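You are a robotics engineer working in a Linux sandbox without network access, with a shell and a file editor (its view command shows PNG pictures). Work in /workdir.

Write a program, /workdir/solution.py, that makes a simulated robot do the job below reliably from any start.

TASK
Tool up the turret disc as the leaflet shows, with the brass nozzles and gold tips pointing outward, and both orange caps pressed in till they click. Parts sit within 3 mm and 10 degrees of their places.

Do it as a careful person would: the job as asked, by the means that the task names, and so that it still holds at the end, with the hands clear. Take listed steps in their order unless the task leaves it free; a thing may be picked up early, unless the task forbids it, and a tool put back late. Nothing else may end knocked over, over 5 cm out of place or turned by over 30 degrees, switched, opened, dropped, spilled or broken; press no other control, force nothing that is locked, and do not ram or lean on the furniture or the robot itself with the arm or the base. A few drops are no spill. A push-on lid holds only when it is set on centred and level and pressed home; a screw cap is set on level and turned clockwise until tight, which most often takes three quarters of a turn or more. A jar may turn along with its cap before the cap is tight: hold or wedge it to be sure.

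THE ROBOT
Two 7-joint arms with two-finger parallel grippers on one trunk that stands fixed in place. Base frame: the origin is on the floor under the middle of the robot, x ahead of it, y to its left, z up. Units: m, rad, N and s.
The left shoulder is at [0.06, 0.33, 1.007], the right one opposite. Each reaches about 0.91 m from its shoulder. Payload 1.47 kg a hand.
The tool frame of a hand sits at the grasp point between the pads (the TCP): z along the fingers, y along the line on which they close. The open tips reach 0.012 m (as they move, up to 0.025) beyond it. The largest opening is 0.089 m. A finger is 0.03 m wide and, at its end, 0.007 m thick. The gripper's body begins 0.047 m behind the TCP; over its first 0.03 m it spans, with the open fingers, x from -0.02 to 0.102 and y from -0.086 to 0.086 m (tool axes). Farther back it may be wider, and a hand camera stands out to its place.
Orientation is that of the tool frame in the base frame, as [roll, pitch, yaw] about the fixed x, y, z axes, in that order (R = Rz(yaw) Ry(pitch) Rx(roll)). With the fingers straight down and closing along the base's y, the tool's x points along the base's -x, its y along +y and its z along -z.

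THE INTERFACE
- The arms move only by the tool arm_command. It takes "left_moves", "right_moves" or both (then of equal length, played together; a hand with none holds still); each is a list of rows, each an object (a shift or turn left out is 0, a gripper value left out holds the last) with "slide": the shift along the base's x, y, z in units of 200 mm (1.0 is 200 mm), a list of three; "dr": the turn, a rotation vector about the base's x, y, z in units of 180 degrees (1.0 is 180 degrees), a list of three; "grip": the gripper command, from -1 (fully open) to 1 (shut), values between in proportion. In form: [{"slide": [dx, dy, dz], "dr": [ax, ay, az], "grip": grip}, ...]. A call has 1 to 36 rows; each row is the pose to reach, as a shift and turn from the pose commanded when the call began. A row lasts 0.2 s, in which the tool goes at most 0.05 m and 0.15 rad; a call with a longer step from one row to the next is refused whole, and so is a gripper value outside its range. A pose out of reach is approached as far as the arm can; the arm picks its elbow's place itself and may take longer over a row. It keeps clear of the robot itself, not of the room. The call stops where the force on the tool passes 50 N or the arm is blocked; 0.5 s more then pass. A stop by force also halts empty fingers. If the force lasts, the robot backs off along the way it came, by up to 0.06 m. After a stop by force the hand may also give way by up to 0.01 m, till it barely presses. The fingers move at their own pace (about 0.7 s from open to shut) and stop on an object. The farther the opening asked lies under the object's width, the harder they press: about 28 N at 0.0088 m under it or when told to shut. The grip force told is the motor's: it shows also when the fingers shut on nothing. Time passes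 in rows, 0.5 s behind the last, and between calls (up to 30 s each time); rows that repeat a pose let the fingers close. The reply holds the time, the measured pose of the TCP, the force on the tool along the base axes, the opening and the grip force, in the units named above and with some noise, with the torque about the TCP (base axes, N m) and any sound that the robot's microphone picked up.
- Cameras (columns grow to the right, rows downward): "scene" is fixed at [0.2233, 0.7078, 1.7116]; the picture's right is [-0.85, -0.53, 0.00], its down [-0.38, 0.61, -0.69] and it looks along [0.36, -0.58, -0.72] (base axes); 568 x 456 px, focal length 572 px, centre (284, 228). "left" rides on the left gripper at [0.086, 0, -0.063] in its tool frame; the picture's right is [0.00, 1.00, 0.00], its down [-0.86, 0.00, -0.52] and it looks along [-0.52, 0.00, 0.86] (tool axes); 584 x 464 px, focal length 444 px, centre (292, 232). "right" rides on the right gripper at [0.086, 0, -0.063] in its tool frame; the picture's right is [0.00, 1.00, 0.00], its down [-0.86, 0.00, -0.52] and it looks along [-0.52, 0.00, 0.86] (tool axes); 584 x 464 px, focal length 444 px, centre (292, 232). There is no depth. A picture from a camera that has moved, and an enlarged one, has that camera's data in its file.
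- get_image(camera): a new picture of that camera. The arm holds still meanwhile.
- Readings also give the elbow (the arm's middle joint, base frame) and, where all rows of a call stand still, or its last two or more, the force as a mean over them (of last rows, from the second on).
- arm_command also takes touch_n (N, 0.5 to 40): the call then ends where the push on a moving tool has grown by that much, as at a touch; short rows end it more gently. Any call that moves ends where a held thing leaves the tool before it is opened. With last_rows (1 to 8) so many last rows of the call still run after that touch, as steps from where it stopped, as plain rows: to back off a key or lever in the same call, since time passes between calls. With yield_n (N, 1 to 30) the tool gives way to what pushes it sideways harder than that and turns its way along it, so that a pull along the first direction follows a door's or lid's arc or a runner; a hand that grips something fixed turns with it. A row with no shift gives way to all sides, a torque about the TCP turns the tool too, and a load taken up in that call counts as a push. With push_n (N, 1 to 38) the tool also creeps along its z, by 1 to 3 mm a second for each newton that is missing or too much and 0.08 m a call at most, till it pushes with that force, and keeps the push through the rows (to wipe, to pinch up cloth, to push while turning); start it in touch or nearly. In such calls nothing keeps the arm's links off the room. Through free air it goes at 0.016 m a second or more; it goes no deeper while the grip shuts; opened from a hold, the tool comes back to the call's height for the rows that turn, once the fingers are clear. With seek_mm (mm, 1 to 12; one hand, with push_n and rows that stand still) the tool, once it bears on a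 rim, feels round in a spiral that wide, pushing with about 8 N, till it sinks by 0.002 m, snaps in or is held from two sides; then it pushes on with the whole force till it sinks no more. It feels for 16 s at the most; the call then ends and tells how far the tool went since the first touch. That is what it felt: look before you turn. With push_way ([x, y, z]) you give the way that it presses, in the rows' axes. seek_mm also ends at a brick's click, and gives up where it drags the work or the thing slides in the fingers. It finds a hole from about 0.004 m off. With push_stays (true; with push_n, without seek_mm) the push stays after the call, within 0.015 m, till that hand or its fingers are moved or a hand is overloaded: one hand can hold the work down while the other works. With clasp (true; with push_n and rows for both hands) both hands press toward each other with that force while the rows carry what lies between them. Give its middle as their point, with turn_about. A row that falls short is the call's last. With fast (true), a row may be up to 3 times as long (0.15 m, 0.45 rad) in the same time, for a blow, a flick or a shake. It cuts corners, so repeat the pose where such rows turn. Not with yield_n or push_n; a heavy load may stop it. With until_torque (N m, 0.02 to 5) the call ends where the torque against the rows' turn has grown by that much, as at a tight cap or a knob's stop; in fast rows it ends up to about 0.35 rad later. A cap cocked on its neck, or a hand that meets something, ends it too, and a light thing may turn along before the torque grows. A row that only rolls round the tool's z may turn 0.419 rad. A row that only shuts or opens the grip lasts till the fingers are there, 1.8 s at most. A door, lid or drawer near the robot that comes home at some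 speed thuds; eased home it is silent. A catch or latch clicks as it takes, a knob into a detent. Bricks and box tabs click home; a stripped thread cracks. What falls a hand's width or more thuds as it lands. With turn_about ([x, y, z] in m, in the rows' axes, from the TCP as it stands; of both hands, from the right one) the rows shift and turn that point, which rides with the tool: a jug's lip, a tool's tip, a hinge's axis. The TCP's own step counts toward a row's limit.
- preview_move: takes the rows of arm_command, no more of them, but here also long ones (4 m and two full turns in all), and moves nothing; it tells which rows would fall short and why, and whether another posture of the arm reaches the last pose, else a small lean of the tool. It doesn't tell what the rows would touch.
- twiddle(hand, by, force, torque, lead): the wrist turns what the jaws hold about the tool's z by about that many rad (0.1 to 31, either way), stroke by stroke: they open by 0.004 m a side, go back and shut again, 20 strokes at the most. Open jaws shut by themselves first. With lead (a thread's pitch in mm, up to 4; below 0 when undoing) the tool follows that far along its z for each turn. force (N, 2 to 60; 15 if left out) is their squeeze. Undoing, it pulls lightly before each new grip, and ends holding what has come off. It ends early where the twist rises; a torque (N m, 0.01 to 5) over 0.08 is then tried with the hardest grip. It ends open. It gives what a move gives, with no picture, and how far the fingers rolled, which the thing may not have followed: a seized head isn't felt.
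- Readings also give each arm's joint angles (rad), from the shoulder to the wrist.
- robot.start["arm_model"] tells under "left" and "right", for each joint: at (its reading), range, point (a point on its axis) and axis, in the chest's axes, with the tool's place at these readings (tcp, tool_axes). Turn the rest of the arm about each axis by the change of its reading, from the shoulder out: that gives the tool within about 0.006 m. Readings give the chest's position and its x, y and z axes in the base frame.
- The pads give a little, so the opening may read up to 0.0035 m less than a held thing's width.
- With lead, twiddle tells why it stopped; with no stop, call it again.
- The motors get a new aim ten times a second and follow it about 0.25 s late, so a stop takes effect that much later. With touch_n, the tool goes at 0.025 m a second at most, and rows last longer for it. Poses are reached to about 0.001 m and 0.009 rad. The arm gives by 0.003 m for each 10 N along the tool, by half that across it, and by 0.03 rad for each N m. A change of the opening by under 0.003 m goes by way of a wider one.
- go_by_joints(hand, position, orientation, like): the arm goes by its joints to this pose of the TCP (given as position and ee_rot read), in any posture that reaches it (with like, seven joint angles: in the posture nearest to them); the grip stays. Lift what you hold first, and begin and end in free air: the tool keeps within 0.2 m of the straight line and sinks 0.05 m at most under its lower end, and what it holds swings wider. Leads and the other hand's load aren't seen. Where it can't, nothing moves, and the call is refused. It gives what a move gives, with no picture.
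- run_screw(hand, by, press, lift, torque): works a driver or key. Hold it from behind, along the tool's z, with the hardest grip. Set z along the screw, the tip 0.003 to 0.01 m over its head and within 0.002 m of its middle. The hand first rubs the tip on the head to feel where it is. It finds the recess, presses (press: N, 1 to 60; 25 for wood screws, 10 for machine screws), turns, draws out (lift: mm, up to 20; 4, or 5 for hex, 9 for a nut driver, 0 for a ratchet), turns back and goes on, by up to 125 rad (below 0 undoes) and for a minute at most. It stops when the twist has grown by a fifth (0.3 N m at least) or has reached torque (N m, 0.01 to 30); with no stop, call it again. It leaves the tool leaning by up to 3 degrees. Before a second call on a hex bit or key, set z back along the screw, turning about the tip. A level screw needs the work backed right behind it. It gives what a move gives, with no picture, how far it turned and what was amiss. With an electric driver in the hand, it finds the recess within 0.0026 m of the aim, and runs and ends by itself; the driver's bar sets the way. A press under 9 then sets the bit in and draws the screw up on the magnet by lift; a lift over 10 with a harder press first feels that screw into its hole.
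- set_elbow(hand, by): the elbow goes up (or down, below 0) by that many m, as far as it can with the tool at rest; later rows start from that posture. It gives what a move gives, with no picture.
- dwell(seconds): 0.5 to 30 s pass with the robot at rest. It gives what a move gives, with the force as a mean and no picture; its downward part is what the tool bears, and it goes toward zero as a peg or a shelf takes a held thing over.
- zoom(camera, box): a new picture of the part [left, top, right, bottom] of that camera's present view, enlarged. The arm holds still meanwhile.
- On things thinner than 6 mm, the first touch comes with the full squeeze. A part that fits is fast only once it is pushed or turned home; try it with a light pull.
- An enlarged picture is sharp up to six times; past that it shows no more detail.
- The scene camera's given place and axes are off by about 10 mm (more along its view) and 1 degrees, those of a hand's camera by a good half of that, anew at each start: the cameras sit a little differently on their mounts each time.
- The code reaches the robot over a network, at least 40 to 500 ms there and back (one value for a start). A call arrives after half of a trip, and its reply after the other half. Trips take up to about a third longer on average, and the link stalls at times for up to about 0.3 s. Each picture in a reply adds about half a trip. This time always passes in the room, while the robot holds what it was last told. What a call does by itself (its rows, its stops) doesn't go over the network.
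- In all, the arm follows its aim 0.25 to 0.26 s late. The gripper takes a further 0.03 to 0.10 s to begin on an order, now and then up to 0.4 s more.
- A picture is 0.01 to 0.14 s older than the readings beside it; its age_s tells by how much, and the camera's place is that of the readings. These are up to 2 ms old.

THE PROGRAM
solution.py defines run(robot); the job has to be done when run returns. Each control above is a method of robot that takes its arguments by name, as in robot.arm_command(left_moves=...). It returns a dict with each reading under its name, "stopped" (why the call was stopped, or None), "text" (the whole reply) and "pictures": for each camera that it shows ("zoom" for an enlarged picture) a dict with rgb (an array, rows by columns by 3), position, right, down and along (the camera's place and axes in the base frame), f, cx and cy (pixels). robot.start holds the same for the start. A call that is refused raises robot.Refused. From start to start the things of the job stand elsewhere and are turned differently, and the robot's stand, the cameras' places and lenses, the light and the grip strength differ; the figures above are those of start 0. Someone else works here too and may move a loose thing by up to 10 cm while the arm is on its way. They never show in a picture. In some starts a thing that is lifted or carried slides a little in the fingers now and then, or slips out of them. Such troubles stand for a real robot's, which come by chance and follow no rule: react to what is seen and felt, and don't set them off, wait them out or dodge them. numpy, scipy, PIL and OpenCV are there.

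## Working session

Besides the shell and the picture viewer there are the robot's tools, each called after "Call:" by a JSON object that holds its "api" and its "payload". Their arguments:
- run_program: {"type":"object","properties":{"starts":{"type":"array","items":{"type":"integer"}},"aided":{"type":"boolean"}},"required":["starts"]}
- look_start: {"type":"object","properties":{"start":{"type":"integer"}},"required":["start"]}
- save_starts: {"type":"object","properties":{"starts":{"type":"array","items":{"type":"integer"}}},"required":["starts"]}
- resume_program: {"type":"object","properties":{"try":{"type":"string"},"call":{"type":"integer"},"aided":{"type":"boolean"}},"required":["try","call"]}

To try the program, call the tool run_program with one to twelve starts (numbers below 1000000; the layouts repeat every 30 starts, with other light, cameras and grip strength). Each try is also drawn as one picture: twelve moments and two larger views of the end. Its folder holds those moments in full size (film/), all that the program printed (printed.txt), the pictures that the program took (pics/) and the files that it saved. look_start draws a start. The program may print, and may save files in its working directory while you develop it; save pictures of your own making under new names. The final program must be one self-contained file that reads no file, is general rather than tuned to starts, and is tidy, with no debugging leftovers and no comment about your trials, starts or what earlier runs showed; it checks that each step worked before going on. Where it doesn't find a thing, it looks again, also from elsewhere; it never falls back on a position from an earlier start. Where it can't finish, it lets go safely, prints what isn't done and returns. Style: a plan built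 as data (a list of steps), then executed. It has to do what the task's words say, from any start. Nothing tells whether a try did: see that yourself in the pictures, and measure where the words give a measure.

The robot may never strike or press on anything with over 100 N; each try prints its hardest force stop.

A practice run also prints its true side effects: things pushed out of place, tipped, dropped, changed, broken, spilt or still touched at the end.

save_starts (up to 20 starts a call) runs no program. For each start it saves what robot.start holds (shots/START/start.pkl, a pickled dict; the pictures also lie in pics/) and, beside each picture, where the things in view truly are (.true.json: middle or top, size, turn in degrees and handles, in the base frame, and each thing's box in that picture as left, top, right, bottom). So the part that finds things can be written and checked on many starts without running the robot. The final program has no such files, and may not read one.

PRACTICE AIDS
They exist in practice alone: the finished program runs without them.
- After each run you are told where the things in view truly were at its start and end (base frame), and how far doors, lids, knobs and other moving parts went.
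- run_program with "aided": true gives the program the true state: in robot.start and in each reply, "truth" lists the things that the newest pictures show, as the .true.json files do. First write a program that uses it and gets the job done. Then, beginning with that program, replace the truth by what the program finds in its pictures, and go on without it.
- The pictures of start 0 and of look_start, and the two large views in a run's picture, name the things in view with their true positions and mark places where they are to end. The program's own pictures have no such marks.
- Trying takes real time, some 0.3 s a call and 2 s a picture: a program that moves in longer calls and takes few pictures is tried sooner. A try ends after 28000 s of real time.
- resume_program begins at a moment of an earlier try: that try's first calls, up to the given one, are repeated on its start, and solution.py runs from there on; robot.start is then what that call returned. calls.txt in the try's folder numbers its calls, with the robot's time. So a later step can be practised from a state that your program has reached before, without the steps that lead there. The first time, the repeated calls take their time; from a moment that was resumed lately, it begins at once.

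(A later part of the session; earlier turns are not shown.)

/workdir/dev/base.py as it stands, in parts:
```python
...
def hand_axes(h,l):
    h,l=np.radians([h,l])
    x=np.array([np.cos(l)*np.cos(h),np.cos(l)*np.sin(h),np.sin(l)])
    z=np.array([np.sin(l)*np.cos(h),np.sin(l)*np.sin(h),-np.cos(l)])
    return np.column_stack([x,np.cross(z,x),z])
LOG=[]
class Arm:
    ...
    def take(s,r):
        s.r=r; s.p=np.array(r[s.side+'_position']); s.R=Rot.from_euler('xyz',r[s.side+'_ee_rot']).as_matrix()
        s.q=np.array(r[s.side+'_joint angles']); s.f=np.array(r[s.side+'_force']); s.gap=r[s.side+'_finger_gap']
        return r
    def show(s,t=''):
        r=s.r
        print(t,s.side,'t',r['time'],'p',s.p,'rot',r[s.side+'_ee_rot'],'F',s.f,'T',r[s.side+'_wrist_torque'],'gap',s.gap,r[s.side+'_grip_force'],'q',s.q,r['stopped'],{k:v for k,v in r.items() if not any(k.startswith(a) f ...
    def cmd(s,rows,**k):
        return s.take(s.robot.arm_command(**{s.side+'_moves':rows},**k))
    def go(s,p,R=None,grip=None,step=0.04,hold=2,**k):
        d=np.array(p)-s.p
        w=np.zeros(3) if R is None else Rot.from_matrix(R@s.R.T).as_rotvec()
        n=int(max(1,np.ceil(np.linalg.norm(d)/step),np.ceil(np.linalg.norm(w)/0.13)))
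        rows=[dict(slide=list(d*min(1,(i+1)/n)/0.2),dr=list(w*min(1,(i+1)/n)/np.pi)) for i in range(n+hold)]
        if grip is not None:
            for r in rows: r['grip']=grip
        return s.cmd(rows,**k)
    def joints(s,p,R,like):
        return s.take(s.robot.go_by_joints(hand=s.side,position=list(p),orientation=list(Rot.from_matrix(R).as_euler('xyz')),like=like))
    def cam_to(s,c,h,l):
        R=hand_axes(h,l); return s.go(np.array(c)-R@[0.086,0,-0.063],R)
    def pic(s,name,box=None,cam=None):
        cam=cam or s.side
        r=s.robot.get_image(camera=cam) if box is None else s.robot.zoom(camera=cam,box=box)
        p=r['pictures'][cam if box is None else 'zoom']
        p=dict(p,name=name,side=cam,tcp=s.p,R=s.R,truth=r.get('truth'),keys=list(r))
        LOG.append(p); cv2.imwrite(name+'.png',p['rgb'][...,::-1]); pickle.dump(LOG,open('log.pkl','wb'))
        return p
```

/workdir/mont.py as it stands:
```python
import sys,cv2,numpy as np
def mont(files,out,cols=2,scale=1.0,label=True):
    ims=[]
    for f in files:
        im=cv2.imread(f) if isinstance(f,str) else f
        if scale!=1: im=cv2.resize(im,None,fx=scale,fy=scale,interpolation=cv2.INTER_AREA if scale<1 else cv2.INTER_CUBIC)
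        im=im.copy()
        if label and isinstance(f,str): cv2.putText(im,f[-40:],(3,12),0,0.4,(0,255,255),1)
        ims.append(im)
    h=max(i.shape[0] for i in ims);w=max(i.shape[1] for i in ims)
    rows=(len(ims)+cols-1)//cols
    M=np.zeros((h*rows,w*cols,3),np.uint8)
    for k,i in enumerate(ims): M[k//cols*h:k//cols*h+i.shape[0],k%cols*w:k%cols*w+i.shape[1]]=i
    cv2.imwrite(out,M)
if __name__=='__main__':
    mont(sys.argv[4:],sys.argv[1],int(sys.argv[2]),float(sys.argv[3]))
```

View /workdir/pics/m1.png

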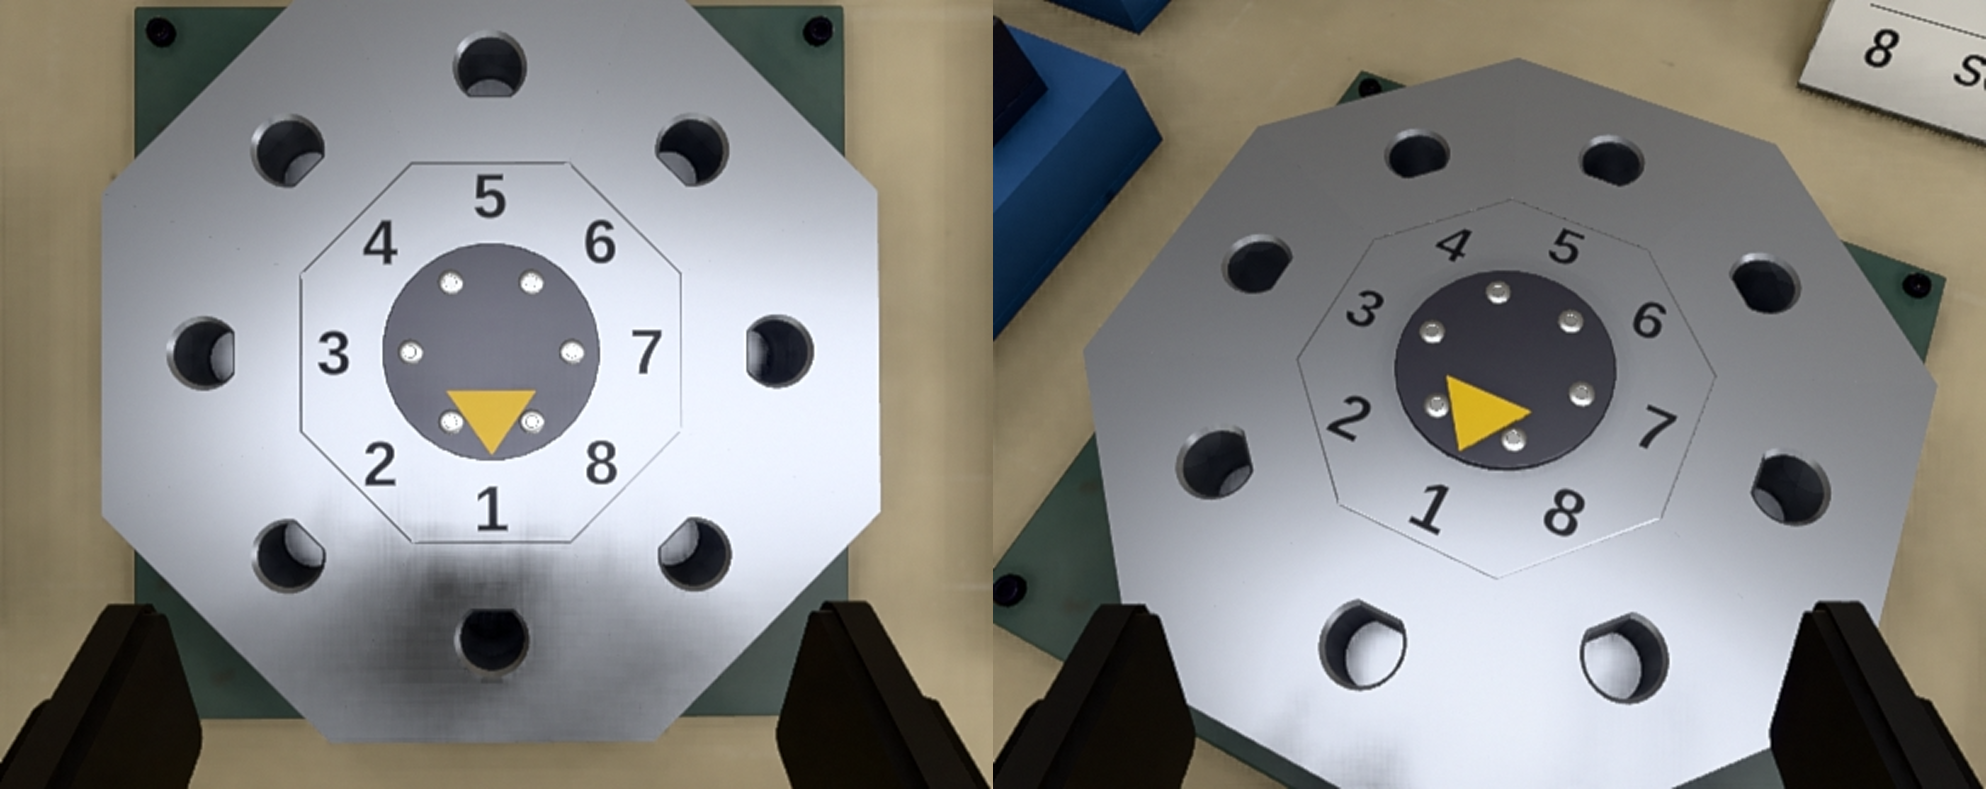

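```bash
cd /workdir; cat > dev/vis.py <<'E'
import numpy as np, cv2, pickle
from scipy.spatial.transform import Rotation as Rot
from scipy.optimize import least_squares
from scipy import ndimage as ndi
class View:
    def __init__(s,p,mount=np.zeros(6)):
        s.rgb=p['rgb']; s.f,s.c=p['f'],np.array([p['cx'],p['cy']])-0.5
        s.p0=np.array(p['position']); s.R0=Rot.from_matrix(np.column_stack([p['right'],p['down'],p['along']])).as_matrix()
        s.set(mount); s.img=cv2.GaussianBlur(s.rgb.astype(np.float32),(0,0),0.7)
    def set(s,m):
        s.p=s.p0+s.R0@m[:3]; s.R=s.R0@Rot.from_rotvec(m[3:6]).as_matrix()
    def px(s,P):
        q=(np.asarray(P)-s.p)@s.R
        return q[...,:2]/q[...,2:]*s.f+s.c
    def ray(s,uv):
        uv=np.asarray(uv,float)
        return np.concatenate([(uv-s.c)/s.f,np.ones(uv.shape[:-1]+(1,))],-1)@s.R.T
    def at(s,uv,z):
        d=s.ray(uv); return s.p+d*((z-s.p[2])/d[...,2:])
    def sample(s,uv):
        uv=uv.astype(np.float32)
        return cv2.remap(s.img,uv[...,0],uv[...,1],cv2.INTER_CUBIC,borderMode=cv2.BORDER_REPLICATE)
    def edges(s,P,N,reach,sign=0):
        uv=s.px(P); T=np.cross(N,[0,0,1.]); t=s.px(P+1e-4*T)-uv; t/=np.linalg.norm(t,axis=1)[:,None]
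        n=np.column_stack([t[:,1],-t[:,0]]); n*=np.sign(np.sum(n*(s.px(P+1e-4*N)-uv),1))[:,None]
        k=np.arange(-reach-1,reach+1.01,0.25)
        prof=sum(s.sample(uv[:,None]+n[:,None]*k[None,:,None]+t[:,None]*o) for o in(-1,0,1))/3
        g=(prof[:,4:]-prof[:,:-4]); k=k[2:-2]
        m=np.linalg.norm(g,axis=2)/1.73 if np.all(sign==0) else g.mean(2)*np.reshape(sign,(-1,1))
        i=np.argmax(m*np.exp(-0.5*(k/reach)**2),1).clip(1,len(k)-2); r=np.arange(len(i))
        for _ in range(3):
            i=(i+(m[r,i+1]>m[r,i])-(m[r,i-1]>m[r,i])).clip(1,len(k)-2)
        a,b,c=m[r,i-1],m[r,i],m[r,i+1]
        off=k[i]+0.25*np.clip(0.5*(a-c)/np.minimum(a-2*b+c,-1e-6),-1,1)
        h,w=s.rgb.shape[:2]
        ok=(uv[:,0]>4)&(uv[:,0]<w-5)&(uv[:,1]>4)&(uv[:,1]<h-5)&(b>4)&(abs(off)<reach)
        return uv+n*off[:,None],n,ok,b
def circle(c,r,n,a0=0,a1=2*np.pi):
    a=a0+(a1-a0)*(np.arange(n)+.5)/n; N=np.column_stack([np.cos(a),np.sin(a),0*a]); return np.array(c)+r*N,N
def line(c,a,half,n):
    N=np.array([np.cos(a),np.sin(a),0]);T=np.array([-N[1],N[0],0])
    return np.array(c)+np.linspace(-half,half,n)[:,None]*T,np.tile(N,(n,1))
def draw(v,pts,scale=2,col=(0,255,0),im=None):
    if im is None: im=cv2.resize(v.rgb[...,::-1],None,fx=scale,fy=scale,interpolation=cv2.INTER_CUBIC)
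    for u in pts:
        if np.all(np.abs(u)<5000): cv2.circle(im,tuple(np.round((u+.5)*scale-.5).astype(int)),1,col,-1)
    return im
E
cat > dev/cal1.py <<'E'
import sys; sys.path.insert(0,'/workdir/dev'); sys.path.insert(0,'/workdir')
from vis import *
from mont import mont
np.set_printoptions(precision=5,suppress=True,linewidth=200)
log=pickle.load(open(sys.argv[1]+'/log.pkl','rb'))
def model(x):
    cx,cy,z,yaw,ap,bc,br,fl,hr,hz=x
    c=np.array([cx,cy,z]);P=[];N=[];K=[]
    for k in range(8):
        a=yaw+k*np.pi/4;u=np.array([np.cos(a),np.sin(a),0])
        for j,(p,n) in enumerate((line(c+ap*u,a,0.042,24),circle(c+bc*u,br,16,a-2,a+2),line(c+(bc-fl)*u,a+np.pi,0.004,5))):
            P.append(p);N.append(n);K+=[j]*len(p)
    p,n=circle(c+[0,0,hz],hr,48);P.append(p);N.append(n);K+=[3]*48
    return np.vstack(P),np.vstack(N),np.array(K)
for side in 'lr':
    V=[View(p) for p in log if p['name'].startswith(side+'_d')]
    x=np.r_[np.zeros(6),0.64,0,0.79,0,0.1285,0.095,0.012,0.0095,0.035,0.004,0,0]
    f0=V[0].f
    def setv(x):
        for v in V: v.set(x[:6])
    def px(v,P,x):
        u=(v.px(P)-v.c)/v.f; return u*(1+x[16]+x[17]*np.sum(u*u,1)[:,None])*v.f+v.c
    for reach in (16,12,8,5,3,2,2):
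        setv(x);P,N,K=model(x[6:16]); E=[v.edges(P,N,reach) for v in V]
        use=(K==0)|(K==3) if reach>6 else K>=0
        def res(x):
            setv(x);P,N,K=model(x[6:16])
            return np.concatenate([np.sum((px(v,P,x)-e[0])*e[1],1)[e[2]&use] for v,e in zip(V,E)]+[x[:3]/0.01,x[3:6]/0.02,(x[11:14]-[0.095,0.012,0.0095])/0.01,x[16:]/(1e-6 if len(sys.argv)<3 else 1)])
        r=least_squares(res,x,loss='cauchy',f_scale=max(0.25,reach/8),x_scale=0.001);x=r.x
        print(reach,np.median(abs(r.fun)).round(3),x)
    setv(x);P,N,K=model(x[6:16])
    for v,e in zip(V,E):
        d=np.sum((px(v,P,x)-e[0])*e[1],1); print([ (np.median(d[e[2]&(K==k)]).round(2),np.median(abs(d[e[2]&(K==k)])).round(2)) for k in range(4)].__repr__().replace('np.float64',''))
    mont([draw(v,v.px(P),1) for v in V],f'pics/cal_{side}.png',3)
E
python3 dev/cal1.py runs/005_start0;  python3 dev/cal1.py runs/005_start0 1 | grep '^2'
```

```text
16 3.933 [-0.00076  0.00118  0.00269 -0.01202 -0.00665  0.00922  0.63521 -0.00058  0.79427 -0.01479  0.12424  0.095    0.012    0.0095   0.03512 -0.0034  -0.      -0.     ]
12 2.162 [-0.00371  0.00364  0.00133 -0.00371  0.00314 -0.01185  0.63426 -0.00097  0.79749  0.01643  0.12329  0.095    0.012    0.0095   0.03459 -0.00556 -0.      -0.     ]
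8 1.006 [-0.00503  0.00241  0.00293 -0.00854  0.0067  -0.00402  0.63468 -0.00066  0.79643  0.0089   0.12306  0.095    0.012    0.0095   0.03411 -0.00194 -0.      -0.     ]
5 0.802 [-0.00543  0.00322  0.00409 -0.0061   0.00721  0.00182  0.63534 -0.0004   0.79538  0.00302  0.12304  0.0934   0.01279  0.01103  0.03414  0.00006 -0.      -0.     ]
3 0.329 [-0.00538  0.00375  0.00395 -0.00432  0.00672 -0.00276  0.63548 -0.00033  0.7961   0.00627  0.12276  0.092    0.01377  0.01063  0.03419 -0.00044 -0.      -0.     ]
2 0.237 [-0.00511  0.00425  0.00356 -0.00251  0.00581 -0.00455  0.6355  -0.00034  0.79633  0.00787  0.12282  0.09213  0.01386  0.01075  0.03431 -0.00097 -0.      -0.     ]
2 0.255 [-0.00495  0.00446  0.00361 -0.00176  0.00526 -0.00495  0.63555 -0.00034  0.79635  0.0079   0.12278  0.09151  0.0144   0.01023  0.03445 -0.00105 -0.      -0.     ]
[((-0.02), (0.08)), ((0.03), (0.82)), ((0.09), (0.13)), ((0.49), (0.49))]
[((-0.13), (0.24)), ((-0.01), (0.86)), ((0.33), (0.33)), ((0.1), (0.87))]
[((-0.04), (0.13)), ((0.01), (0.87)), ((-0.2), (0.2)), ((0.32), (0.99))]
[((0.01), (0.07)), ((0.17), (0.8)), ((-0.21), (0.21)), ((-0.03), (0.71))]
[((-0.05), (0.16)), ((0.41), (1.06)), ((0.12), (0.12)), ((0.04), (0.81))]
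[((0.17), (0.22)), ((0.53), (0.86)), ((0.01), (0.09)), ((0.25), (0.64))]
16 0.438 [ 0.00186 -0.00545 -0.00427  0.00617 -0.00052  0.0016   0.6593   0.00008  0.79548  0.00329  0.12291  0.095    0.012    0.0095   0.03179  0.00355  0.       0.     ]
12 0.152 [ 0.00148 -0.00516 -0.00412  0.00765  0.0005  -0.00066  0.65974  0.00024  0.7956   0.00499  0.12261  0.095    0.012    0.0095   0.03401  0.00227  0.      -0.     ]
8 0.151 [ 0.00152 -0.00516 -0.00412  0.00765  0.00041 -0.00038  0.65974  0.00023  0.79559  0.0047   0.12261  0.095    0.012    0.0095   0.03401  0.00225  0.      -0.     ]
5 0.18 [ 0.00148 -0.00501 -0.00421  0.00811  0.00049 -0.00001  0.65975  0.00024  0.79565  0.00422  0.12263  0.09062  0.0108   0.0043   0.03401  0.00227 -0.      -0.     ]
3 0.183 [ 0.00143 -0.00499 -0.00404  0.00816  0.00068 -0.00005  0.65974  0.00022  0.79561  0.00419  0.12257  0.09038  0.01162  0.00411  0.03396  0.0024  -0.      -0.     ]
2 0.162 [ 0.00148 -0.00492 -0.00406  0.00847  0.00045  0.00012  0.65975  0.00025  0.79568  0.00392  0.12255  0.09039  0.01166  0.00425  0.03395  0.00238 -0.      -0.     ]
2 0.163 [ 0.00149 -0.00492 -0.00406  0.00846  0.00043  0.00007  0.65975  0.00025  0.79567  0.00398  0.12255  0.09039  0.01166  0.00425  0.03395  0.00239 -0.      -0.     ]
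[((-0.0), (0.09)), ((0.22), (0.24)), ((-0.27), (0.67)), ((0.03), (0.22))]
[((-0.18), (0.19)), ((-0.02), (0.2)), ((0.25), (1.03)), ((-0.03), (0.2))]
[((0.03), (0.16)), ((-0.03), (0.09)), ((-0.08), (0.63)), ((0.02), (0.11))]
[((0.08), (0.15)), ((-0.03), (0.11)), ((0.41), (0.96)), ((0.04), (0.11))]
[((0.17), (0.25)), ((0.02), (0.23)), ((-0.06), (0.24)), ((-0.24), (0.3))]
[((-0.02), (0.12)), ((0.01), (0.13)), ((0.1), (0.38)), ((0.01), (0.16))]
2 0.416 [-0.00416  0.00422 -0.00505  0.00172  0.00178  0.00402  0.63774 -0.00206  0.78558 -0.00424  0.14088  0.09413  0.01205  0.01172  0.03923  0.00584 -0.00161 -0.05119]
2 0.559 [-0.00445  0.00337 -0.00819 -0.00052  0.00294 -0.00566  0.63781 -0.00231  0.78675  0.00864  0.14498  0.09639  0.01301  0.0124   0.04014  0.00629 -0.017   -0.00538]
2 0.157 [ 0.00156 -0.00501 -0.00316  0.00829  0.00017  0.0002   0.65981  0.00028  0.79572  0.00384  0.12264  0.0904   0.01166  0.00404  0.03393  0.00229 -0.00254 -0.0081 ]
2 0.157 [ 0.00156 -0.00501 -0.00316  0.0083   0.00014  0.00016  0.65981  0.00029  0.79573  0.00387  0.12266  0.09041  0.01166  0.00404  0.03393  0.0023  -0.00267 -0.00813]
```

```bash
cd /workdir; sed -i 's/0.64,0,0.79,0,0.1285,0.095,0.012,0.0095,0.035,0.004,0,0/0.66,0,0.795,0,0.1226,0.090,0.012,0.0075,0.034,0.003,0,0/; s/\[0.095,0.012,0.0095\]/[0.09,0.012,0.0075]/' dev/cal1.py; python3 dev/cal1.py runs/005_start0 | grep -v '^[1358]';  python3 dev/cal1.py runs/005_start0 1 | grep '^2'
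```

```text
2 0.205 [-0.00482  0.00431  0.00462 -0.00253  0.00466 -0.00036  0.66054 -0.00009  0.79587  0.00222  0.12248  0.09038  0.01149  0.00981  0.03384  0.00237 -0.      -0.     ]
2 0.208 [-0.00482  0.00428  0.00462 -0.00263  0.00464 -0.0003   0.66055 -0.00009  0.79586  0.00217  0.1225   0.09038  0.0115   0.0098   0.03385  0.00236 -0.      -0.     ]
[((-0.1), (0.17)), ((0.44), (0.44)), ((-0.32), (0.33)), ((0.09), (0.12))]
[((-0.2), (0.4)), ((-0.18), (0.29)), ((0.38), (0.46)), ((-0.09), (0.31))]
[((-0.03), (0.22)), ((-0.13), (0.16)), ((0.02), (0.21)), ((-0.03), (0.1))]
[((0.08), (0.14)), ((0.0), (0.1)), ((-0.11), (0.31)), ((0.01), (0.1))]
[((0.09), (0.17)), ((-0.03), (0.39)), ((0.64), (0.64)), ((-0.28), (0.28))]
[((0.06), (0.21)), ((0.02), (0.2)), ((0.08), (0.23)), ((0.05), (0.09))]
2 0.153 [ 0.00149 -0.00498 -0.00399  0.00826  0.00044  0.00019  0.65975  0.00024  0.7957   0.00385  0.1225   0.09035  0.01166  0.00976  0.03395  0.00234 -0.      -0.     ]
2 0.156 [ 0.00149 -0.00498 -0.00398  0.00822  0.00044  0.00013  0.65975  0.00024  0.79571  0.00391  0.1225   0.09034  0.01166  0.00976  0.03394  0.00235 -0.      -0.     ]
[((-0.03), (0.11)), ((0.18), (0.22)), ((-0.19), (0.19)), ((0.04), (0.21))]
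[((-0.17), (0.19)), ((-0.03), (0.2)), ((0.16), (0.22)), ((-0.03), (0.21))]
[((0.04), (0.14)), ((-0.03), (0.1)), ((-0.09), (0.17)), ((0.03), (0.1))]
[((0.09), (0.14)), ((-0.03), (0.11)), ((-0.07), (0.15)), ((0.03), (0.12))]
[((0.19), (0.28)), ((0.05), (0.24)), ((0.34), (0.34)), ((-0.24), (0.32))]
[((-0.0), (0.12)), ((0.01), (0.11)), ((0.15), (0.31)), ((-0.02), (0.17))]
2 0.214 [-0.00483  0.00418  0.00512 -0.00298  0.00475 -0.00052  0.66061 -0.00013  0.79605  0.00243  0.12276  0.09055  0.01152  0.00985  0.03393  0.00214 -0.00413 -0.00335]
2 0.207 [-0.00482  0.00418  0.00513 -0.00296  0.00474 -0.00056  0.66061 -0.00013  0.79606  0.00249  0.12277  0.09056  0.01152  0.00985  0.03393  0.00215 -0.00428 -0.0034 ]
2 0.156 [ 0.00157 -0.00506 -0.00294  0.00811  0.00015  0.00027  0.65981  0.00027  0.79575  0.00377  0.12257  0.09034  0.01165  0.00981  0.03391  0.00225 -0.00263 -0.00921]
2 0.158 [ 0.00158 -0.00507 -0.00296  0.00811  0.0001   0.00028  0.65981  0.00028  0.79576  0.00374  0.12259  0.09035  0.01166  0.0098   0.03392  0.00224 -0.00279 -0.00905]
```

View /workdir/pics/cal_l.png

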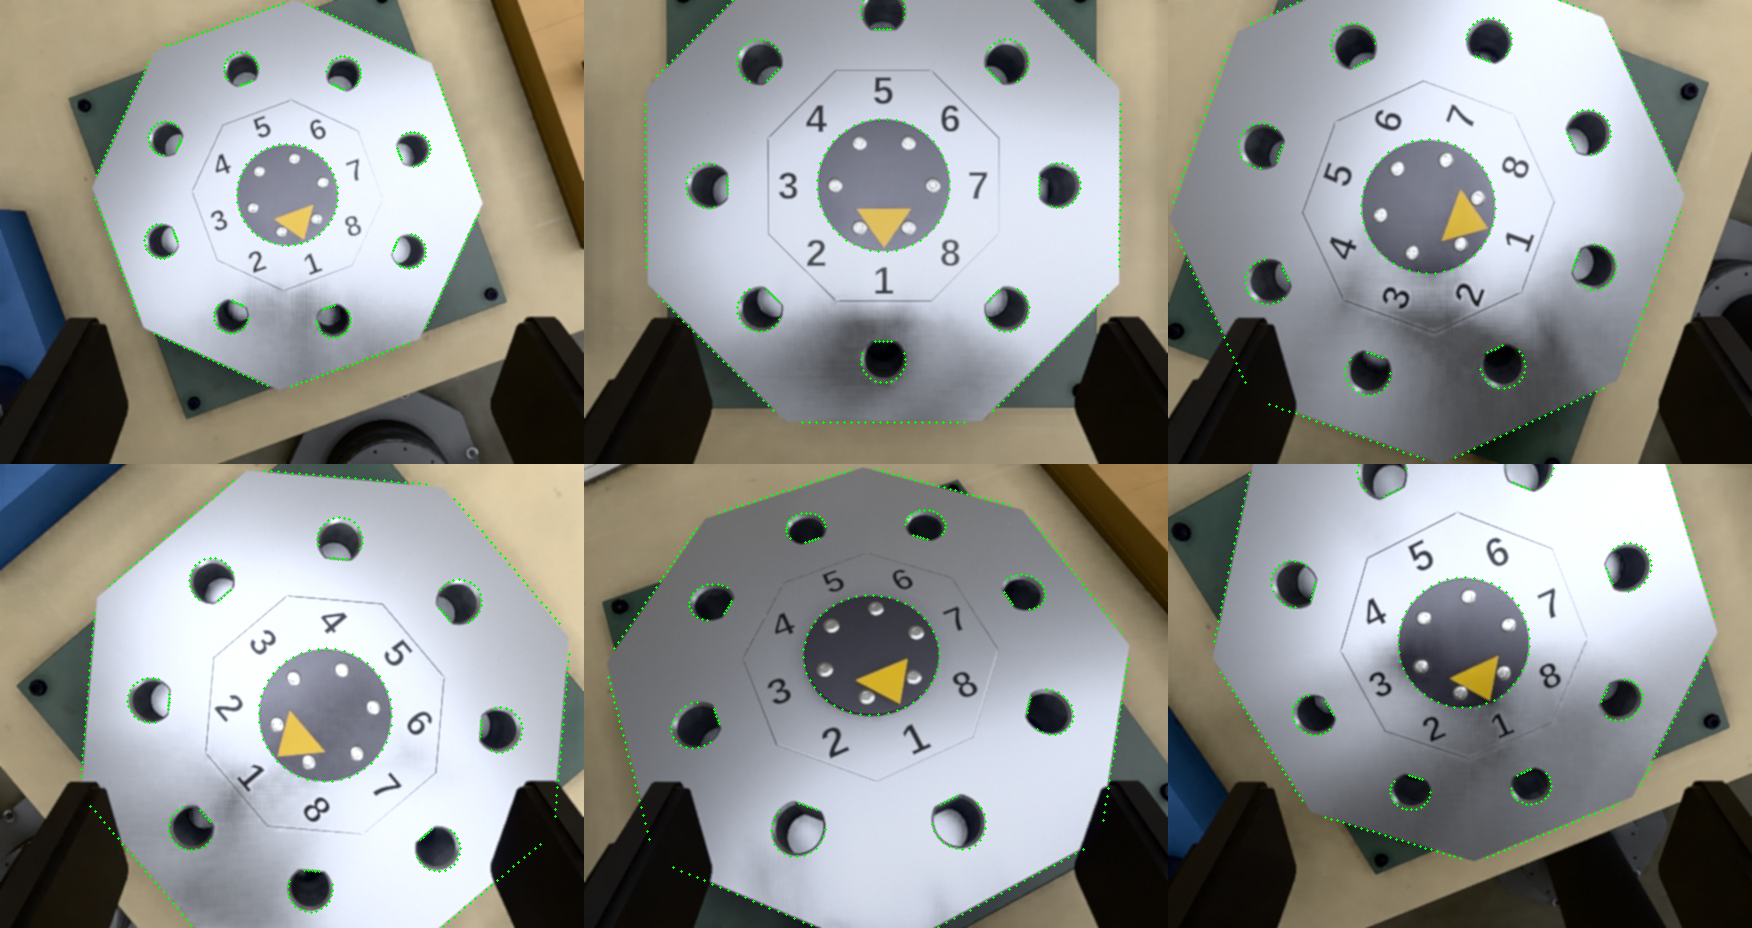

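```bash
cd /workdir; cat > dev/e2.py <<'E'
np.set_printoptions(precision=2,suppress=True,linewidth=200)
MOUNT=np.array([[0,-0.8561,-0.5168],[1,0,0],[0,-0.5168,0.8561]])
def run(robot):
    L=Arm(robot,'left')
    def err(t,p,R): print(t,'t',L.r['time'],'dp',(L.p-p)*1e3,'dr',Rot.from_matrix(L.R@R.T).as_rotvec()*1e3,'F',L.f)
    def cam(p,R):
        q=robot.zoom(camera='left',box=[200,200,300,280])['pictures']['zoom']
        Rc=np.column_stack([q['right'],q['down'],q['along']]); Rt=Rc@MOUNT.T
        print('   cam dp',(q['position']-Rt@[0.086,0,-0.063]-p)*1e3,'dr',Rot.from_matrix(Rt@R.T).as_rotvec()*1e3)
    p,R=L.p.copy(),L.R.copy()
    for i in range(3):
        L.take(robot.dwell(seconds=0.5)); err('start',p,R); cam(p,R)
    L.joints([0.5,0.36,1.05],hand_axes(0,30),[0,-0.2,0,1.9,0,1.0,0])
    for p,h,l in (([0.6,0.3,0.95],0,20),([0.75,0.0,0.92],0,25),([0.6,0.06,0.9],-60,20)):
        p=np.array(p);R=hand_axes(h,l)
        L.go(p,R,hold=0); err('move',p,R); cam(p,R)
        for i in range(3):
            L.take(robot.dwell(seconds=0.5)); err(' dwell',p,R); cam(p,R)
        for i in range(3):
            L.go(p,R,hold=1); err(' corr',p,R)
        L.take(robot.dwell(seconds=0.5)); err(' dwell',p,R); cam(p,R)
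        for i in range(4):
            L.cmd([dict(slide=[0,0.0003/0.2,0])]*2); err(' +0.3y',p,R)
        for i in range(4):
            L.cmd([dict(slide=[0,0,-0.005/0.2])]*2); err(' -5z',p,R)
E
cat dev/base.py dev/e2.py > solution.py
```

```text
(no output)
```

Call:
{"api": "run_program", "payload": {"starts": [0]}}

```text
start 0: the program ran to its end; ended at 70 s after 70 calls; force stops 0; side effects: none; picture: runs/006_start0/film.png
truly, at the start (base frame, m): round holder middle [0.597, 0.4, 0.781], turned -180.0 degrees; square holder middle [0.597, 0.318, 0.781], turned -90.0 degrees; round holder middle [0.598, 0.24, 0.781], turned 90.0 degrees; square holder middle [0.68, 0.4, 0.781], turned -180.0 degrees; round holder middle [0.682, 0.32, 0.781], turned 0.0 degrees; square holder middle [0.68, 0.24, 0.781], turned -180.0 degrees; red sleeve middle [0.585, -0.32, 0.768], turned -90.0 degrees; spot drill middle [0.755, -0.245, 0.785], turned -90.0 degrees; yellow sleeve middle [0.585, -0.395, 0.768], turned -90.0 degrees; twist drill middle [0.755, -0.32, 0.8], turned -90.0 degrees; green sleeve middle [0.585, -0.245, 0.768], turned -90.0 degrees; reamer middle [0.755, -0.395, 0.793], turned -90.0 degrees; roughing tool middle [0.663, -0.395, 0.79], turned -180.0 degrees; finishing tool middle [0.663, -0.245, 0.79], turned -180.0 degrees; chamfering tool middle [0.663, -0.32, 0.79], turned -180.0 degrees; blanking cap middle [0.8, 0.355, 0.762], turned 180.0 degrees
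truly, at the end (base frame, m): round holder middle [0.597, 0.4, 0.781], turned -180.0 degrees; square holder middle [0.597, 0.318, 0.781], turned -90.0 degrees; round holder middle [0.598, 0.24, 0.781], turned 90.0 degrees; square holder middle [0.68, 0.4, 0.781], turned -180.0 degrees; round holder middle [0.682, 0.32, 0.781], turned 0.0 degrees; square holder middle [0.68, 0.24, 0.781], turned -180.0 degrees; red sleeve middle [0.585, -0.32, 0.768], turned -90.0 degrees; yellow sleeve middle [0.585, -0.395, 0.768], turned -90.0 degrees; twist drill middle [0.755, -0.32, 0.8], turned -90.0 degrees; green sleeve middle [0.585, -0.245, 0.768], turned -90.0 degrees; reamer middle [0.755, -0.395, 0.793], turned -90.0 degrees; roughing tool middle [0.663, -0.395, 0.79], turned -180.0 degrees; finishing tool middle [0.663, -0.245, 0.79], turned -180.0 degrees; chamfering tool middle [0.663, -0.32, 0.79], turned -180.0 degrees; blanking cap middle [0.8, 0.355, 0.762], turned 180.0 degrees; blanking cap middle [0.8, 0.285, 0.762], turned 180.0 degrees
0.8  1. ] dr [6.88 0.33 1.21] F [0.6 0.2 0.1]
   cam dp [ 0.18 -1.09  1.11] dr [5.53 1.13 2.11]
 corr t 37.0 dp [-0.3 -0.8 -0.5] dr [-2.34 -3.67  0.9 ] F [-0.4  0.1 -0.2]
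 corr t 38.1 dp [ 0.1  0.5 -0.6] dr [ 1.45 10.33  0.67] F [-0.5  0.4  0. ]
 corr t 39.2 dp [0.7 0.  0.7] dr [-1.44 -3.67  1.32] F [-0.1 -0.4  0.2]
 dwell t 40.3 dp [0.7 0.  0.7] dr [-1.44 -3.67  1.32] F [ 0.4 -0.4  0.5]
   cam dp [ 1.4  -0.11  0.73] dr [-1.54 -2.39  1.29]
 +0.3y t 41.7 dp [0.3 0.9 0.7] dr [-1.44 -3.67  1.32] F [-0.2  0.4  0.3]
 +0.3y t 42.7 dp [0.3 0.9 0.6] dr [-1.44 -3.67  1.32] F [ 0.3 -0.5 -0.2]
 +0.3y t 43.8 dp [0.3 0.9 0.6] dr [-1.44 -3.67  1.32] F [-0.4  0.1  0. ]
 +0.3y t 44.9 dp [1.  1.4 0.6] dr [-1.44 -3.67  1.32] F [ 0.5 -0.1  0.4]
 -5z t 46.0 dp [ 1.   1.4 -4.5] dr [-1.44 -3.67  1.32] F [0.2 0.1 0.7]
 -5z t 47.0 dp [ 0.6  1.6 -9.4] dr [-1.44 -3.67  1.32] F [0.5 0.3 0.9]
 -5z t 48.1 dp [  0.8   1.6 -14.4] dr [-1.44 -3.67  1.32] F [ 0.2  0.  -0.4]
 -5z t 49.2 dp [  0.8   1.4 -19.7] dr [-1.44 -3.67  1.32] F [-0.1  0.2 -0.8]
move t 51.6 dp [-1.9 -0.2 -0.1] dr [ 0.94 -5.52 -2.88] F [ 0.  -0.3 -0.2]
   cam dp [-1.01 -0.04  0.95] dr [ 1.08 -2.96 -1.33]
 dwell t 53.1 dp [-1.1 -0.1  0.7] dr [ 1.74 -2.89 -0.57] F [ 1.1 -0.5 -0.4]
   cam dp [-0.81 -0.24  0.88] dr [ 1.21 -2.12 -0.72]
 dwell t 54.5 dp [-1.1 -0.1  0.7] dr [ 1.74 -2.89 -0.57] F [ 0.1  0.4 -0.5]
   cam dp [-0.81 -0.24  0.88] dr [ 1.21 -2.12 -0.77]
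 dwell t 55.9 dp [-1.1 -0.1  0.7] dr [ 1.74 -2.89 -0.57] F [ 0.7 -0.6 -0.3]
   cam dp [-0.81 -0.24  0.88] dr [ 1.21 -2.12 -0.77]
 corr t 57.2 dp [ 0.1  0.6 -0.9] dr [-3.51  6.21 -2.4 ] F [-0.3 -0.9 -0.7]
 corr t 58.3 dp [ 0.7 -0.4  0.2] dr [ 1.74 -2.89 -2.57] F [ 0.   0.4 -0.6]
 corr t 59.4 dp [-0.1  0.1 -0.2] dr [ 1.74 -2.89 -2.57] F [-1.   0.5  0.5]
 dwell t 60.6 dp [-0.1  0.1 -0.2] dr [ 1.74 -2.89 -2.57] F [0.  0.2 0.8]
   cam dp [ 0.45 -0.33  0.18] dr [ 1.31 -2.48 -1.14]
 +0.3y t 61.9 dp [-0.1  0.1 -0.2] dr [ 1.74 -2.89 -2.57] F [-0.4 -0.1 -1.1]
 +0.3y t 63.0 dp [-0.1  0.1 -0.2] dr [ 1.74 -2.89 -2.57] F [-1.1 -0.7  0.4]
 +0.3y t 64.0 dp [-0.1  0.1 -0.2] dr [ 1.74 -2.89 -2.57] F [-0.5  0.5 -0.5]
 +0.3y t 65.1 dp [0.  1.3 0. ] dr [ 1.74 -2.89 -2.57] F [ 0.1 -0.4 -0.6]
 -5z t 66.2 dp [-0.3  0.7 -4.7] dr [ 1.74 -2.89 -2.57] F [ 0.  -0.5  0.4]
 -5z t 67.3 dp [ -0.3   0.6 -10. ] dr [ 1.74 -2.89 -2.57] F [-0.1  0.3 -0.6]
 -5z t 68.3 dp [  0.    0.7 -15.1] dr [ 1.74 -2.89 -2.57] F [-0.6  0.7 -0.8]
 -5z t 69.4 dp [  0.1   0.8 -20.2] dr [ 1.74 -2.89 -2.57] F [0.1 0.  0.2]
```

```bash
cd /workdir; cat $(ls -d runs/* | tail -1)/printed.txt
```

```text
start t 1.1 dp [0. 0. 0.] dr [0. 0. 0.] F [ 0.8  0.3 -0.4]
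   cam dp [0.1  0.24 0.  ] dr [0.3  0.   1.27]
start t 2.5 dp [0. 0. 0.] dr [0. 0. 0.] F [ 0.2 -0.2  0.3]
   cam dp [0.1  0.24 0.  ] dr [0.3  0.   1.27]
start t 4.0 dp [0. 0. 0.] dr [0. 0. 0.] F [ 0.6 -1.2 -0.5]
   cam dp [0.1  0.24 0.  ] dr [0.3  0.   1.27]
move t 9.8 dp [-0.1 -0.4 -0.8] dr [-0.38  0.07  1.86] F [-1.1  0.  -0.2]
   cam dp [ 0.3  -0.65 -0.56] dr [-0.72 -0.75  1.53]
 dwell t 11.2 dp [-0.3  0.  -0.6] dr [-0.55 -1.93  1.8 ] F [-0.6 -0.1  0.7]
   cam dp [ 0.12 -0.45 -0.57] dr [-0.61 -0.95  1.57]
 dwell t 12.6 dp [-0.3  0.  -0.6] dr [-0.55 -1.93  1.8 ] F [ 0.4 -0.3  0.2]
   cam dp [ 0.13 -0.45 -0.57] dr [-0.61 -1.04  1.57]
 dwell t 14.0 dp [-0.3  0.  -0.6] dr [-0.55 -1.93  1.8 ] F [-0.1  0.2  0.3]
   cam dp [ 0.12 -0.45 -0.57] dr [-0.67 -0.95  1.53]
 corr t 15.3 dp [-0.3  0.  -0.6] dr [-0.55 -1.93  1.8 ] F [-0.3  0.3 -0.9]
 corr t 16.4 dp [0.  0.1 0.1] dr [-5.25  5.08 -6.9 ] F [-0.4 -0.1 -0.6]
 corr t 17.5 dp [0.7 0.4 0.2] dr [-0.55 -1.93  1.8 ] F [0.  0.3 0.2]
 dwell t 18.6 dp [0.7 0.4 0.2] dr [-0.55 -1.93  1.8 ] F [-0.1  1.1 -0.3]
   cam dp [1.02 0.13 0.33] dr [-0.8  -0.95  1.59]
 +0.3y t 19.9 dp [0.7 0.4 0.2] dr [-0.55 -1.93  1.8 ] F [ 0.  -0.4  0.1]
 +0.3y t 21.0 dp [0.7 0.4 0.2] dr [-0.55 -1.93  1.8 ] F [-0.5 -0.4  0.2]
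 +0.3y t 22.1 dp [0.7 0.4 0.2] dr [-0.55 -1.93  1.8 ] F [-0.7 -0.5  0.3]
 +0.3y t 23.2 dp [1.1 1.9 0.1] dr [-0.55 -1.93  1.8 ] F [ 0.6 -0.4  0.1]
 -5z t 24.2 dp [ 1.1  1.9 -5. ] dr [-0.55 -1.93  1.8 ] F [ 0.7 -0.7 -0.1]
 -5z t 25.3 dp [  0.4   1.3 -10.1] dr [-0.55 -1.93  1.8 ] F [ 0.4 -0.8 -0.6]
 -5z t 26.4 dp [  0.8   1.3 -14.5] dr [-0.55 -1.93  1.8 ] F [ 0.   0.8 -1.7]
 -5z t 27.4 dp [  1.    2.  -19.6] dr [-0.55 -1.93  1.8 ] F [ 0.9 -0.1 -1. ]
move t 30.7 dp [-0.4 -0.8  1.3] dr [5.98 0.33 0.79] F [-0.8  0.7 -0.3]
   cam dp [ 0.2  -1.    1.31] dr [5.43 0.93 2.21]
 dwell t 32.1 dp [-0.5 -0.8  1. ] dr [5.98 1.33 0.78] F [-0.4 -0.5  0. ]
   cam dp [ 0.18 -1.09  1.11] dr [5.53 1.13 2.11]
 dwell t 33.5 dp [-0.5 -0.8  1. ] dr [5.98 1.33 0.78] F [ 0.  -0.2 -0.4]
   cam dp [ 0.18 -0.99  1.11] dr [5.53 1.13 2.21]
 dwell t 34.9 dp [-0.5 -0.8  1. ] dr [6.88 0.33 1.21] F [0.6 0.2 0.1]
   cam dp [ 0.18 -1.09  1.11] dr [5.53 1.13 2.11]
 corr t 37.0 dp [-0.3 -0.8 -0.5] dr [-2.34 -3.67  0.9 ] F [-0.4  0.1 -0.2]
 corr t 38.1 dp [ 0.1  0.5 -0.6] dr [ 1.45 10.33  0.67] F [-0.5  0.4  0. ]
 corr t 39.2 dp [0.7 0.  0.7] dr [-1.44 -3.67  1.32] F [-0.1 -0.4  0.2]
 dwell t 40.3 dp [0.7 0.  0.7] dr [-1.44 -3.67  1.32] F [ 0.4 -0.4  0.5]
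   cam dp [ 1.4  -0.11  0.73] dr [-1.54 -2.39  1.29]
 +0.3y t 41.7 dp [0.3 0.9 0.7] dr [-1.44 -3.67  1.32] F [-0.2  0.4  0.3]
 +0.3y t 42.7 dp [0.3 0.9 0.6] dr [-1.44 -3.67  1.32] F [ 0.3 -0.5 -0.2]
 +0.3y t 43.8 dp [0.3 0.9 0.6] dr [-1.44 -3.67  1.32] F [-0.4  0.1  0. ]
 +0.3y t 44.9 dp [1.  1.4 0.6] dr [-1.44 -3.67  1.32] F [ 0.5 -0.1  0.4]
 -5z t 46.0 dp [ 1.   1.4 -4.5] dr [-1.44 -3.67  1.32] F [0.2 0.1 0.7]
 -5z t 47.0 dp [ 0.6  1.6 -9.4] dr [-1.44 -3.67  1.32] F [0.5 0.3 0.9]
 -5z t 48.1 dp [  0.8   1.6 -14.4] dr [-1.44 -3.67  1.32] F [ 0.2  0.  -0.4]
 -5z t 49.2 dp [  0.8   1.4 -19.7] dr [-1.44 -3.67  1.32] F [-0.1  0.2 -0.8]
move t 51.6 dp [-1.9 -0.2 -0.1] dr [ 0.94 -5.52 -2.88] F [ 0.  -0.3 -0.2]
   cam dp [-1.01 -0.04  0.95] dr [ 1.08 -2.96 -1.33]
 dwell t 53.1 dp [-1.1 -0.1  0.7] dr [ 1.74 -2.89 -0.57] F [ 1.1 -0.5 -0.4]
   cam dp [-0.81 -0.24  0.88] dr [ 1.21 -2.12 -0.72]
 dwell t 54.5 dp [-1.1 -0.1  0.7] dr [ 1.74 -2.89 -0.57] F [ 0.1  0.4 -0.5]
   cam dp [-0.81 -0.24  0.88] dr [ 1.21 -2.12 -0.77]
 dwell t 55.9 dp [-1.1 -0.1  0.7] dr [ 1.74 -2.89 -0.57] F [ 0.7 -0.6 -0.3]
   cam dp [-0.81 -0.24  0.88] dr [ 1.21 -2.12 -0.77]
 corr t 57.2 dp [ 0.1  0.6 -0.9] dr [-3.51  6.21 -2.4 ] F [-0.3 -0.9 -0.7]
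 corr t 58.3 dp [ 0.7 -0.4  0.2] dr [ 1.74 -2.89 -2.57] F [ 0.   0.4 -0.6]
 corr t 59.4 dp [-0.1  0.1 -0.2] dr [ 1.74 -2.89 -2.57] F [-1.   0.5  0.5]
 dwell t 60.6 dp [-0.1  0.1 -0.2] dr [ 1.74 -2.89 -2.57] F [0.  0.2 0.8]
   cam dp [ 0.45 -0.33  0.18] dr [ 1.31 -2.48 -1.14]
 +0.3y t 61.9 dp [-0.1  0.1 -0.2] dr [ 1.74 -2.89 -2.57] F [-0.4 -0.1 -1.1]
 +0.3y t 63.0 dp [-0.1  0.1 -0.2] dr [ 1.74 -2.89 -2.57] F [-1.1 -0.7  0.4]
 +0.3y t 64.0 dp [-0.1  0.1 -0.2] dr [ 1.74 -2.89 -2.57] F [-0.5  0.5 -0.5]
 +0.3y t 65.1 dp [0.  1.3 0. ] dr [ 1.74 -2.89 -2.57] F [ 0.1 -0.4 -0.6]
 -5z t 66.2 dp [-0.3  0.7 -4.7] dr [ 1.74 -2.89 -2.57] F [ 0.  -0.5  0.4]
 -5z t 67.3 dp [ -0.3   0.6 -10. ] dr [ 1.74 -2.89 -2.57] F [-0.1  0.3 -0.6]
 -5z t 68.3 dp [  0.    0.7 -15.1] dr [ 1.74 -2.89 -2.57] F [-0.6  0.7 -0.8]
 -5z t 69.4 dp [  0.1   0.8 -20.2] dr [ 1.74 -2.89 -2.57] F [0.1 0.  0.2]
```

```bash
cd /workdir; cat > dev/e3.py <<'E'
np.set_printoptions(precision=4,suppress=True,linewidth=200)
def G(w): return float(np.clip(1-2*w/0.089,-1,1))
def run(robot):
    L,R=Arm(robot,'left'),Arm(robot,'right')
    L.joints([0.5,0.36,1.05],hand_axes(0,30),[0,-0.2,0,1.9,0,1.0,0])
    R.joints([0.5,-0.36,1.05],hand_axes(0,30),[0,-0.2,0,1.9,0,1.0,0])
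    # oblique views of trays
    for A,sg in ((L,1),(R,-1)):
        n=A.side[0]
        for i,(c,h,l) in enumerate([([0.64,0.32*sg,1.03],0,31),([0.76,0.32*sg,1.0],0,20),([0.66,0.2*sg,0.98],-90*sg,0),([0.66,0.44*sg,0.98],90*sg,0),([0.76,0.44*sg,0.95],90*sg,0)]):
            if i==3: A.cam_to([0.66,0.32*sg,1.03],0,10)
            A.cam_to(c,h,l);A.take(robot.dwell(seconds=0.5));A.show();A.pic(n+f'_t{i}')
        A.cam_to([0.6,0.36*sg,1.1],0,20)
    L.go([0.55,0.12,0.97],hand_axes(0,0))
    R.cam_to([0.55,-0.10,0.99],-90,-50); R.show()
    for w in (0.089,0.045,0.02,0):
        L.cmd([dict(grip=G(w))]*3); L.show(); R.pic(f'fing_{int(w*1000)}'); LOG[-1]['other']=(L.p,L.R,L.gap); L.pic(f'own_{int(w*1000)}')
    L.go([0.55,0.16,0.97],hand_axes(90,0))
    for w in (0.089,0.045,0.02,0):
        L.cmd([dict(grip=G(w))]*3); L.show(); R.pic(f'fingx_{int(w*1000)}'); LOG[-1]['other']=(L.p,L.R,L.gap)
    R.pic('last')
E
cat dev/base.py dev/e3.py > solution.py
```

```text
(no output)
```

Call:
{"api": "run_program", "payload": {"starts": [0]}}

```text
start 0: the program ran to its end; ended at 88 s after 60 calls; force stops 0; side effects: none; picture: runs/007_start0/film.png
truly, at the start (base frame, m): round holder middle [0.597, 0.4, 0.781], turned -180.0 degrees; square holder middle [0.597, 0.318, 0.781], turned -90.0 degrees; round holder middle [0.598, 0.24, 0.781], turned 90.0 degrees; square holder middle [0.68, 0.4, 0.781], turned -180.0 degrees; round holder middle [0.682, 0.32, 0.781], turned 0.0 degrees; square holder middle [0.68, 0.24, 0.781], turned -180.0 degrees; red sleeve middle [0.585, -0.32, 0.768], turned -90.0 degrees; spot drill middle [0.755, -0.245, 0.785], turned -90.0 degrees; yellow sleeve middle [0.585, -0.395, 0.768], turned -90.0 degrees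; twist drill middle [0.755, -0.32, 0.8], turned -90.0 degrees; green sleeve middle [0.585, -0.245, 0.768], turned -90.0 degrees; reamer middle [0.755, -0.395, 0.793], turned -90.0 degrees; roughing tool middle [0.663, -0.395, 0.79], turned -180.0 degrees; finishing tool middle [0.663, -0.245, 0.79], turned -180.0 degrees; chamfering tool middle [0.663, -0.32, 0.79], turned -180.0 degrees; blanking cap middle [0.8, 0.355, 0.762], turned 180.0 degrees
truly, at the end (base frame, m): round holder middle [0.597, 0.4, 0.781], turned -180.0 degrees; square holder middle [0.597, 0.318, 0.781], turned -90.0 degrees; round holder middle [0.598, 0.24, 0.781], turned 90.0 degrees; square holder middle [0.68, 0.4, 0.781], turned -180.0 degrees; round holder middle [0.682, 0.32, 0.781], turned 0.0 degrees; square holder middle [0.68, 0.24, 0.781], turned -180.0 degrees; yellow sleeve middle [0.585, -0.395, 0.768], turned -90.0 degrees; blanking cap middle [0.8, 0.355, 0.762], turned 180.0 degrees; blanking cap middle [0.8, 0.285, 0.762], turned 180.0 degrees
, -1.571] F [-0.2 -0.1 -0.8] T [0.0, 0.0, 0.04] gap 0.0892 0.0 q [-0.447  0.534  0.525  1.534 -0.286  1.148  1.703] None {}
 right t 58.1 p [ 0.7594 -0.3535  0.8864] rot [3.14, 0.0, -1.571] F [0.3 0.9 0.2] T [-0.02, -0.04, -0.01] gap 0.0892 0.1 q [-0.204  1.018  0.419  0.778 -0.358  1.4    1.66 ] None {}
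 right t 68.6 p [0.5501 0.0036 1.0152] rot [3.138, 0.878, -1.567] F [-0.1 -0.2  0.1] T [-0.02, 0.01, -0.01] gap 0.0892 0.0 q [-0.513  0.307  0.976  1.915  0.775  0.831  1.485] None {"right joints allow a turn about the tool's z of": [1.571, -5.76]}
 left t 69.9 p [0.5516 0.1209 0.9686] rot [3.14, 0.0, 0.002] F [ 0.4 -0.5  0.3] T [-0.02, 0.03, 0.01] gap 0.0888 0.1 q [-0.469  0.36   1.007  1.763 -0.325  1.197  0.63 ] None {"left joints allow a turn about the tool's z of": [4.189, -2.443]}
 left t 72.1 p [0.5516 0.1209 0.9686] rot [3.14, 0.0, 0.002] F [ 0.4 -0.1  0.2] T [0.01, -0.03, -0.01] gap 0.0448 0.1 q [-0.469  0.36   1.007  1.763 -0.325  1.197  0.63 ] None {"left joints allow a turn about the tool's z of": [4.189, -2.443]}
 left t 74.1 p [0.5516 0.1209 0.9686] rot [3.14, 0.0, 0.002] F [0.4 0.3 0.1] T [0.0, -0.01, -0.02] gap 0.0201 0.1 q [-0.469  0.36   1.007  1.763 -0.325  1.197  0.63 ] None {"left joints allow a turn about the tool's z of": [4.189, -2.443]}
 left t 76.3 p [0.5516 0.1209 0.9686] rot [3.14, 0.0, 0.002] F [ 0.3 -0.4  0.3] T [-0.03, 0.02, 0.0] gap 0.0 23.0 q [-0.469  0.36   1.007  1.763 -0.325  1.197  0.63 ] None {"left joints allow a turn about the tool's z of": [4.189, -2.443]}
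 left t 82.4 p [0.5488 0.1594 0.9705] rot [-3.14, 0.003, 1.569] F [ 0.4  0.1 -0.1] T [-0.04, 0.0, 0.0] gap 0.0888 0.1 q [-0.335  0.206  0.728  1.836 -0.145  1.154  2.009] None {"left joints allow a turn about the tool's z of": [5.585, -1.047]}
 left t 84.4 p [0.5488 0.1594 0.9705] rot [-3.14, 0.003, 1.569] F [-0.5 -0.1 -0.6] T [0.01, 0.01, -0.04] gap 0.0449 0.0 q [-0.335  0.206  0.728  1.836 -0.145  1.154  2.009] None {"left joints allow a turn about the tool's z of": [5.585, -1.047]}
 left t 86.2 p [0.5488 0.1594 0.9705] rot [-3.14, 0.003, 1.569] F [ 0.2 -1.   0.9] T [0.02, 0.0, -0.01] gap 0.0198 0.1 q [-0.335  0.206  0.728  1.836 -0.145  1.154  2.009] None {"left joints allow a turn about the tool's z of": [5.585, -1.047]}
 left t 87.9 p [0.5488 0.1594 0.9705] rot [-3.14, 0.003, 1.569] F [ 0.1  0.1 -0.2] T [0.0, -0.02, 0.02] gap 0.0 23.2 q [-0.335  0.206  0.728  1.836 -0.145  1.154  2.009] None {"left joints allow a turn about the tool's z of": [5.585, -1.047]}
```

```bash
cd /workdir; d=$(ls -d runs/* | tail -1); python3 mont.py pics/m1.png 3 1 $d/l_t[1-4].png $d/r_t[0-4].png;  python3 mont.py pics/m2.png 4 0.8 $d/fing_*.png $d/fingx_*.png $d/own_*.png
```

```text
(no output)
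```

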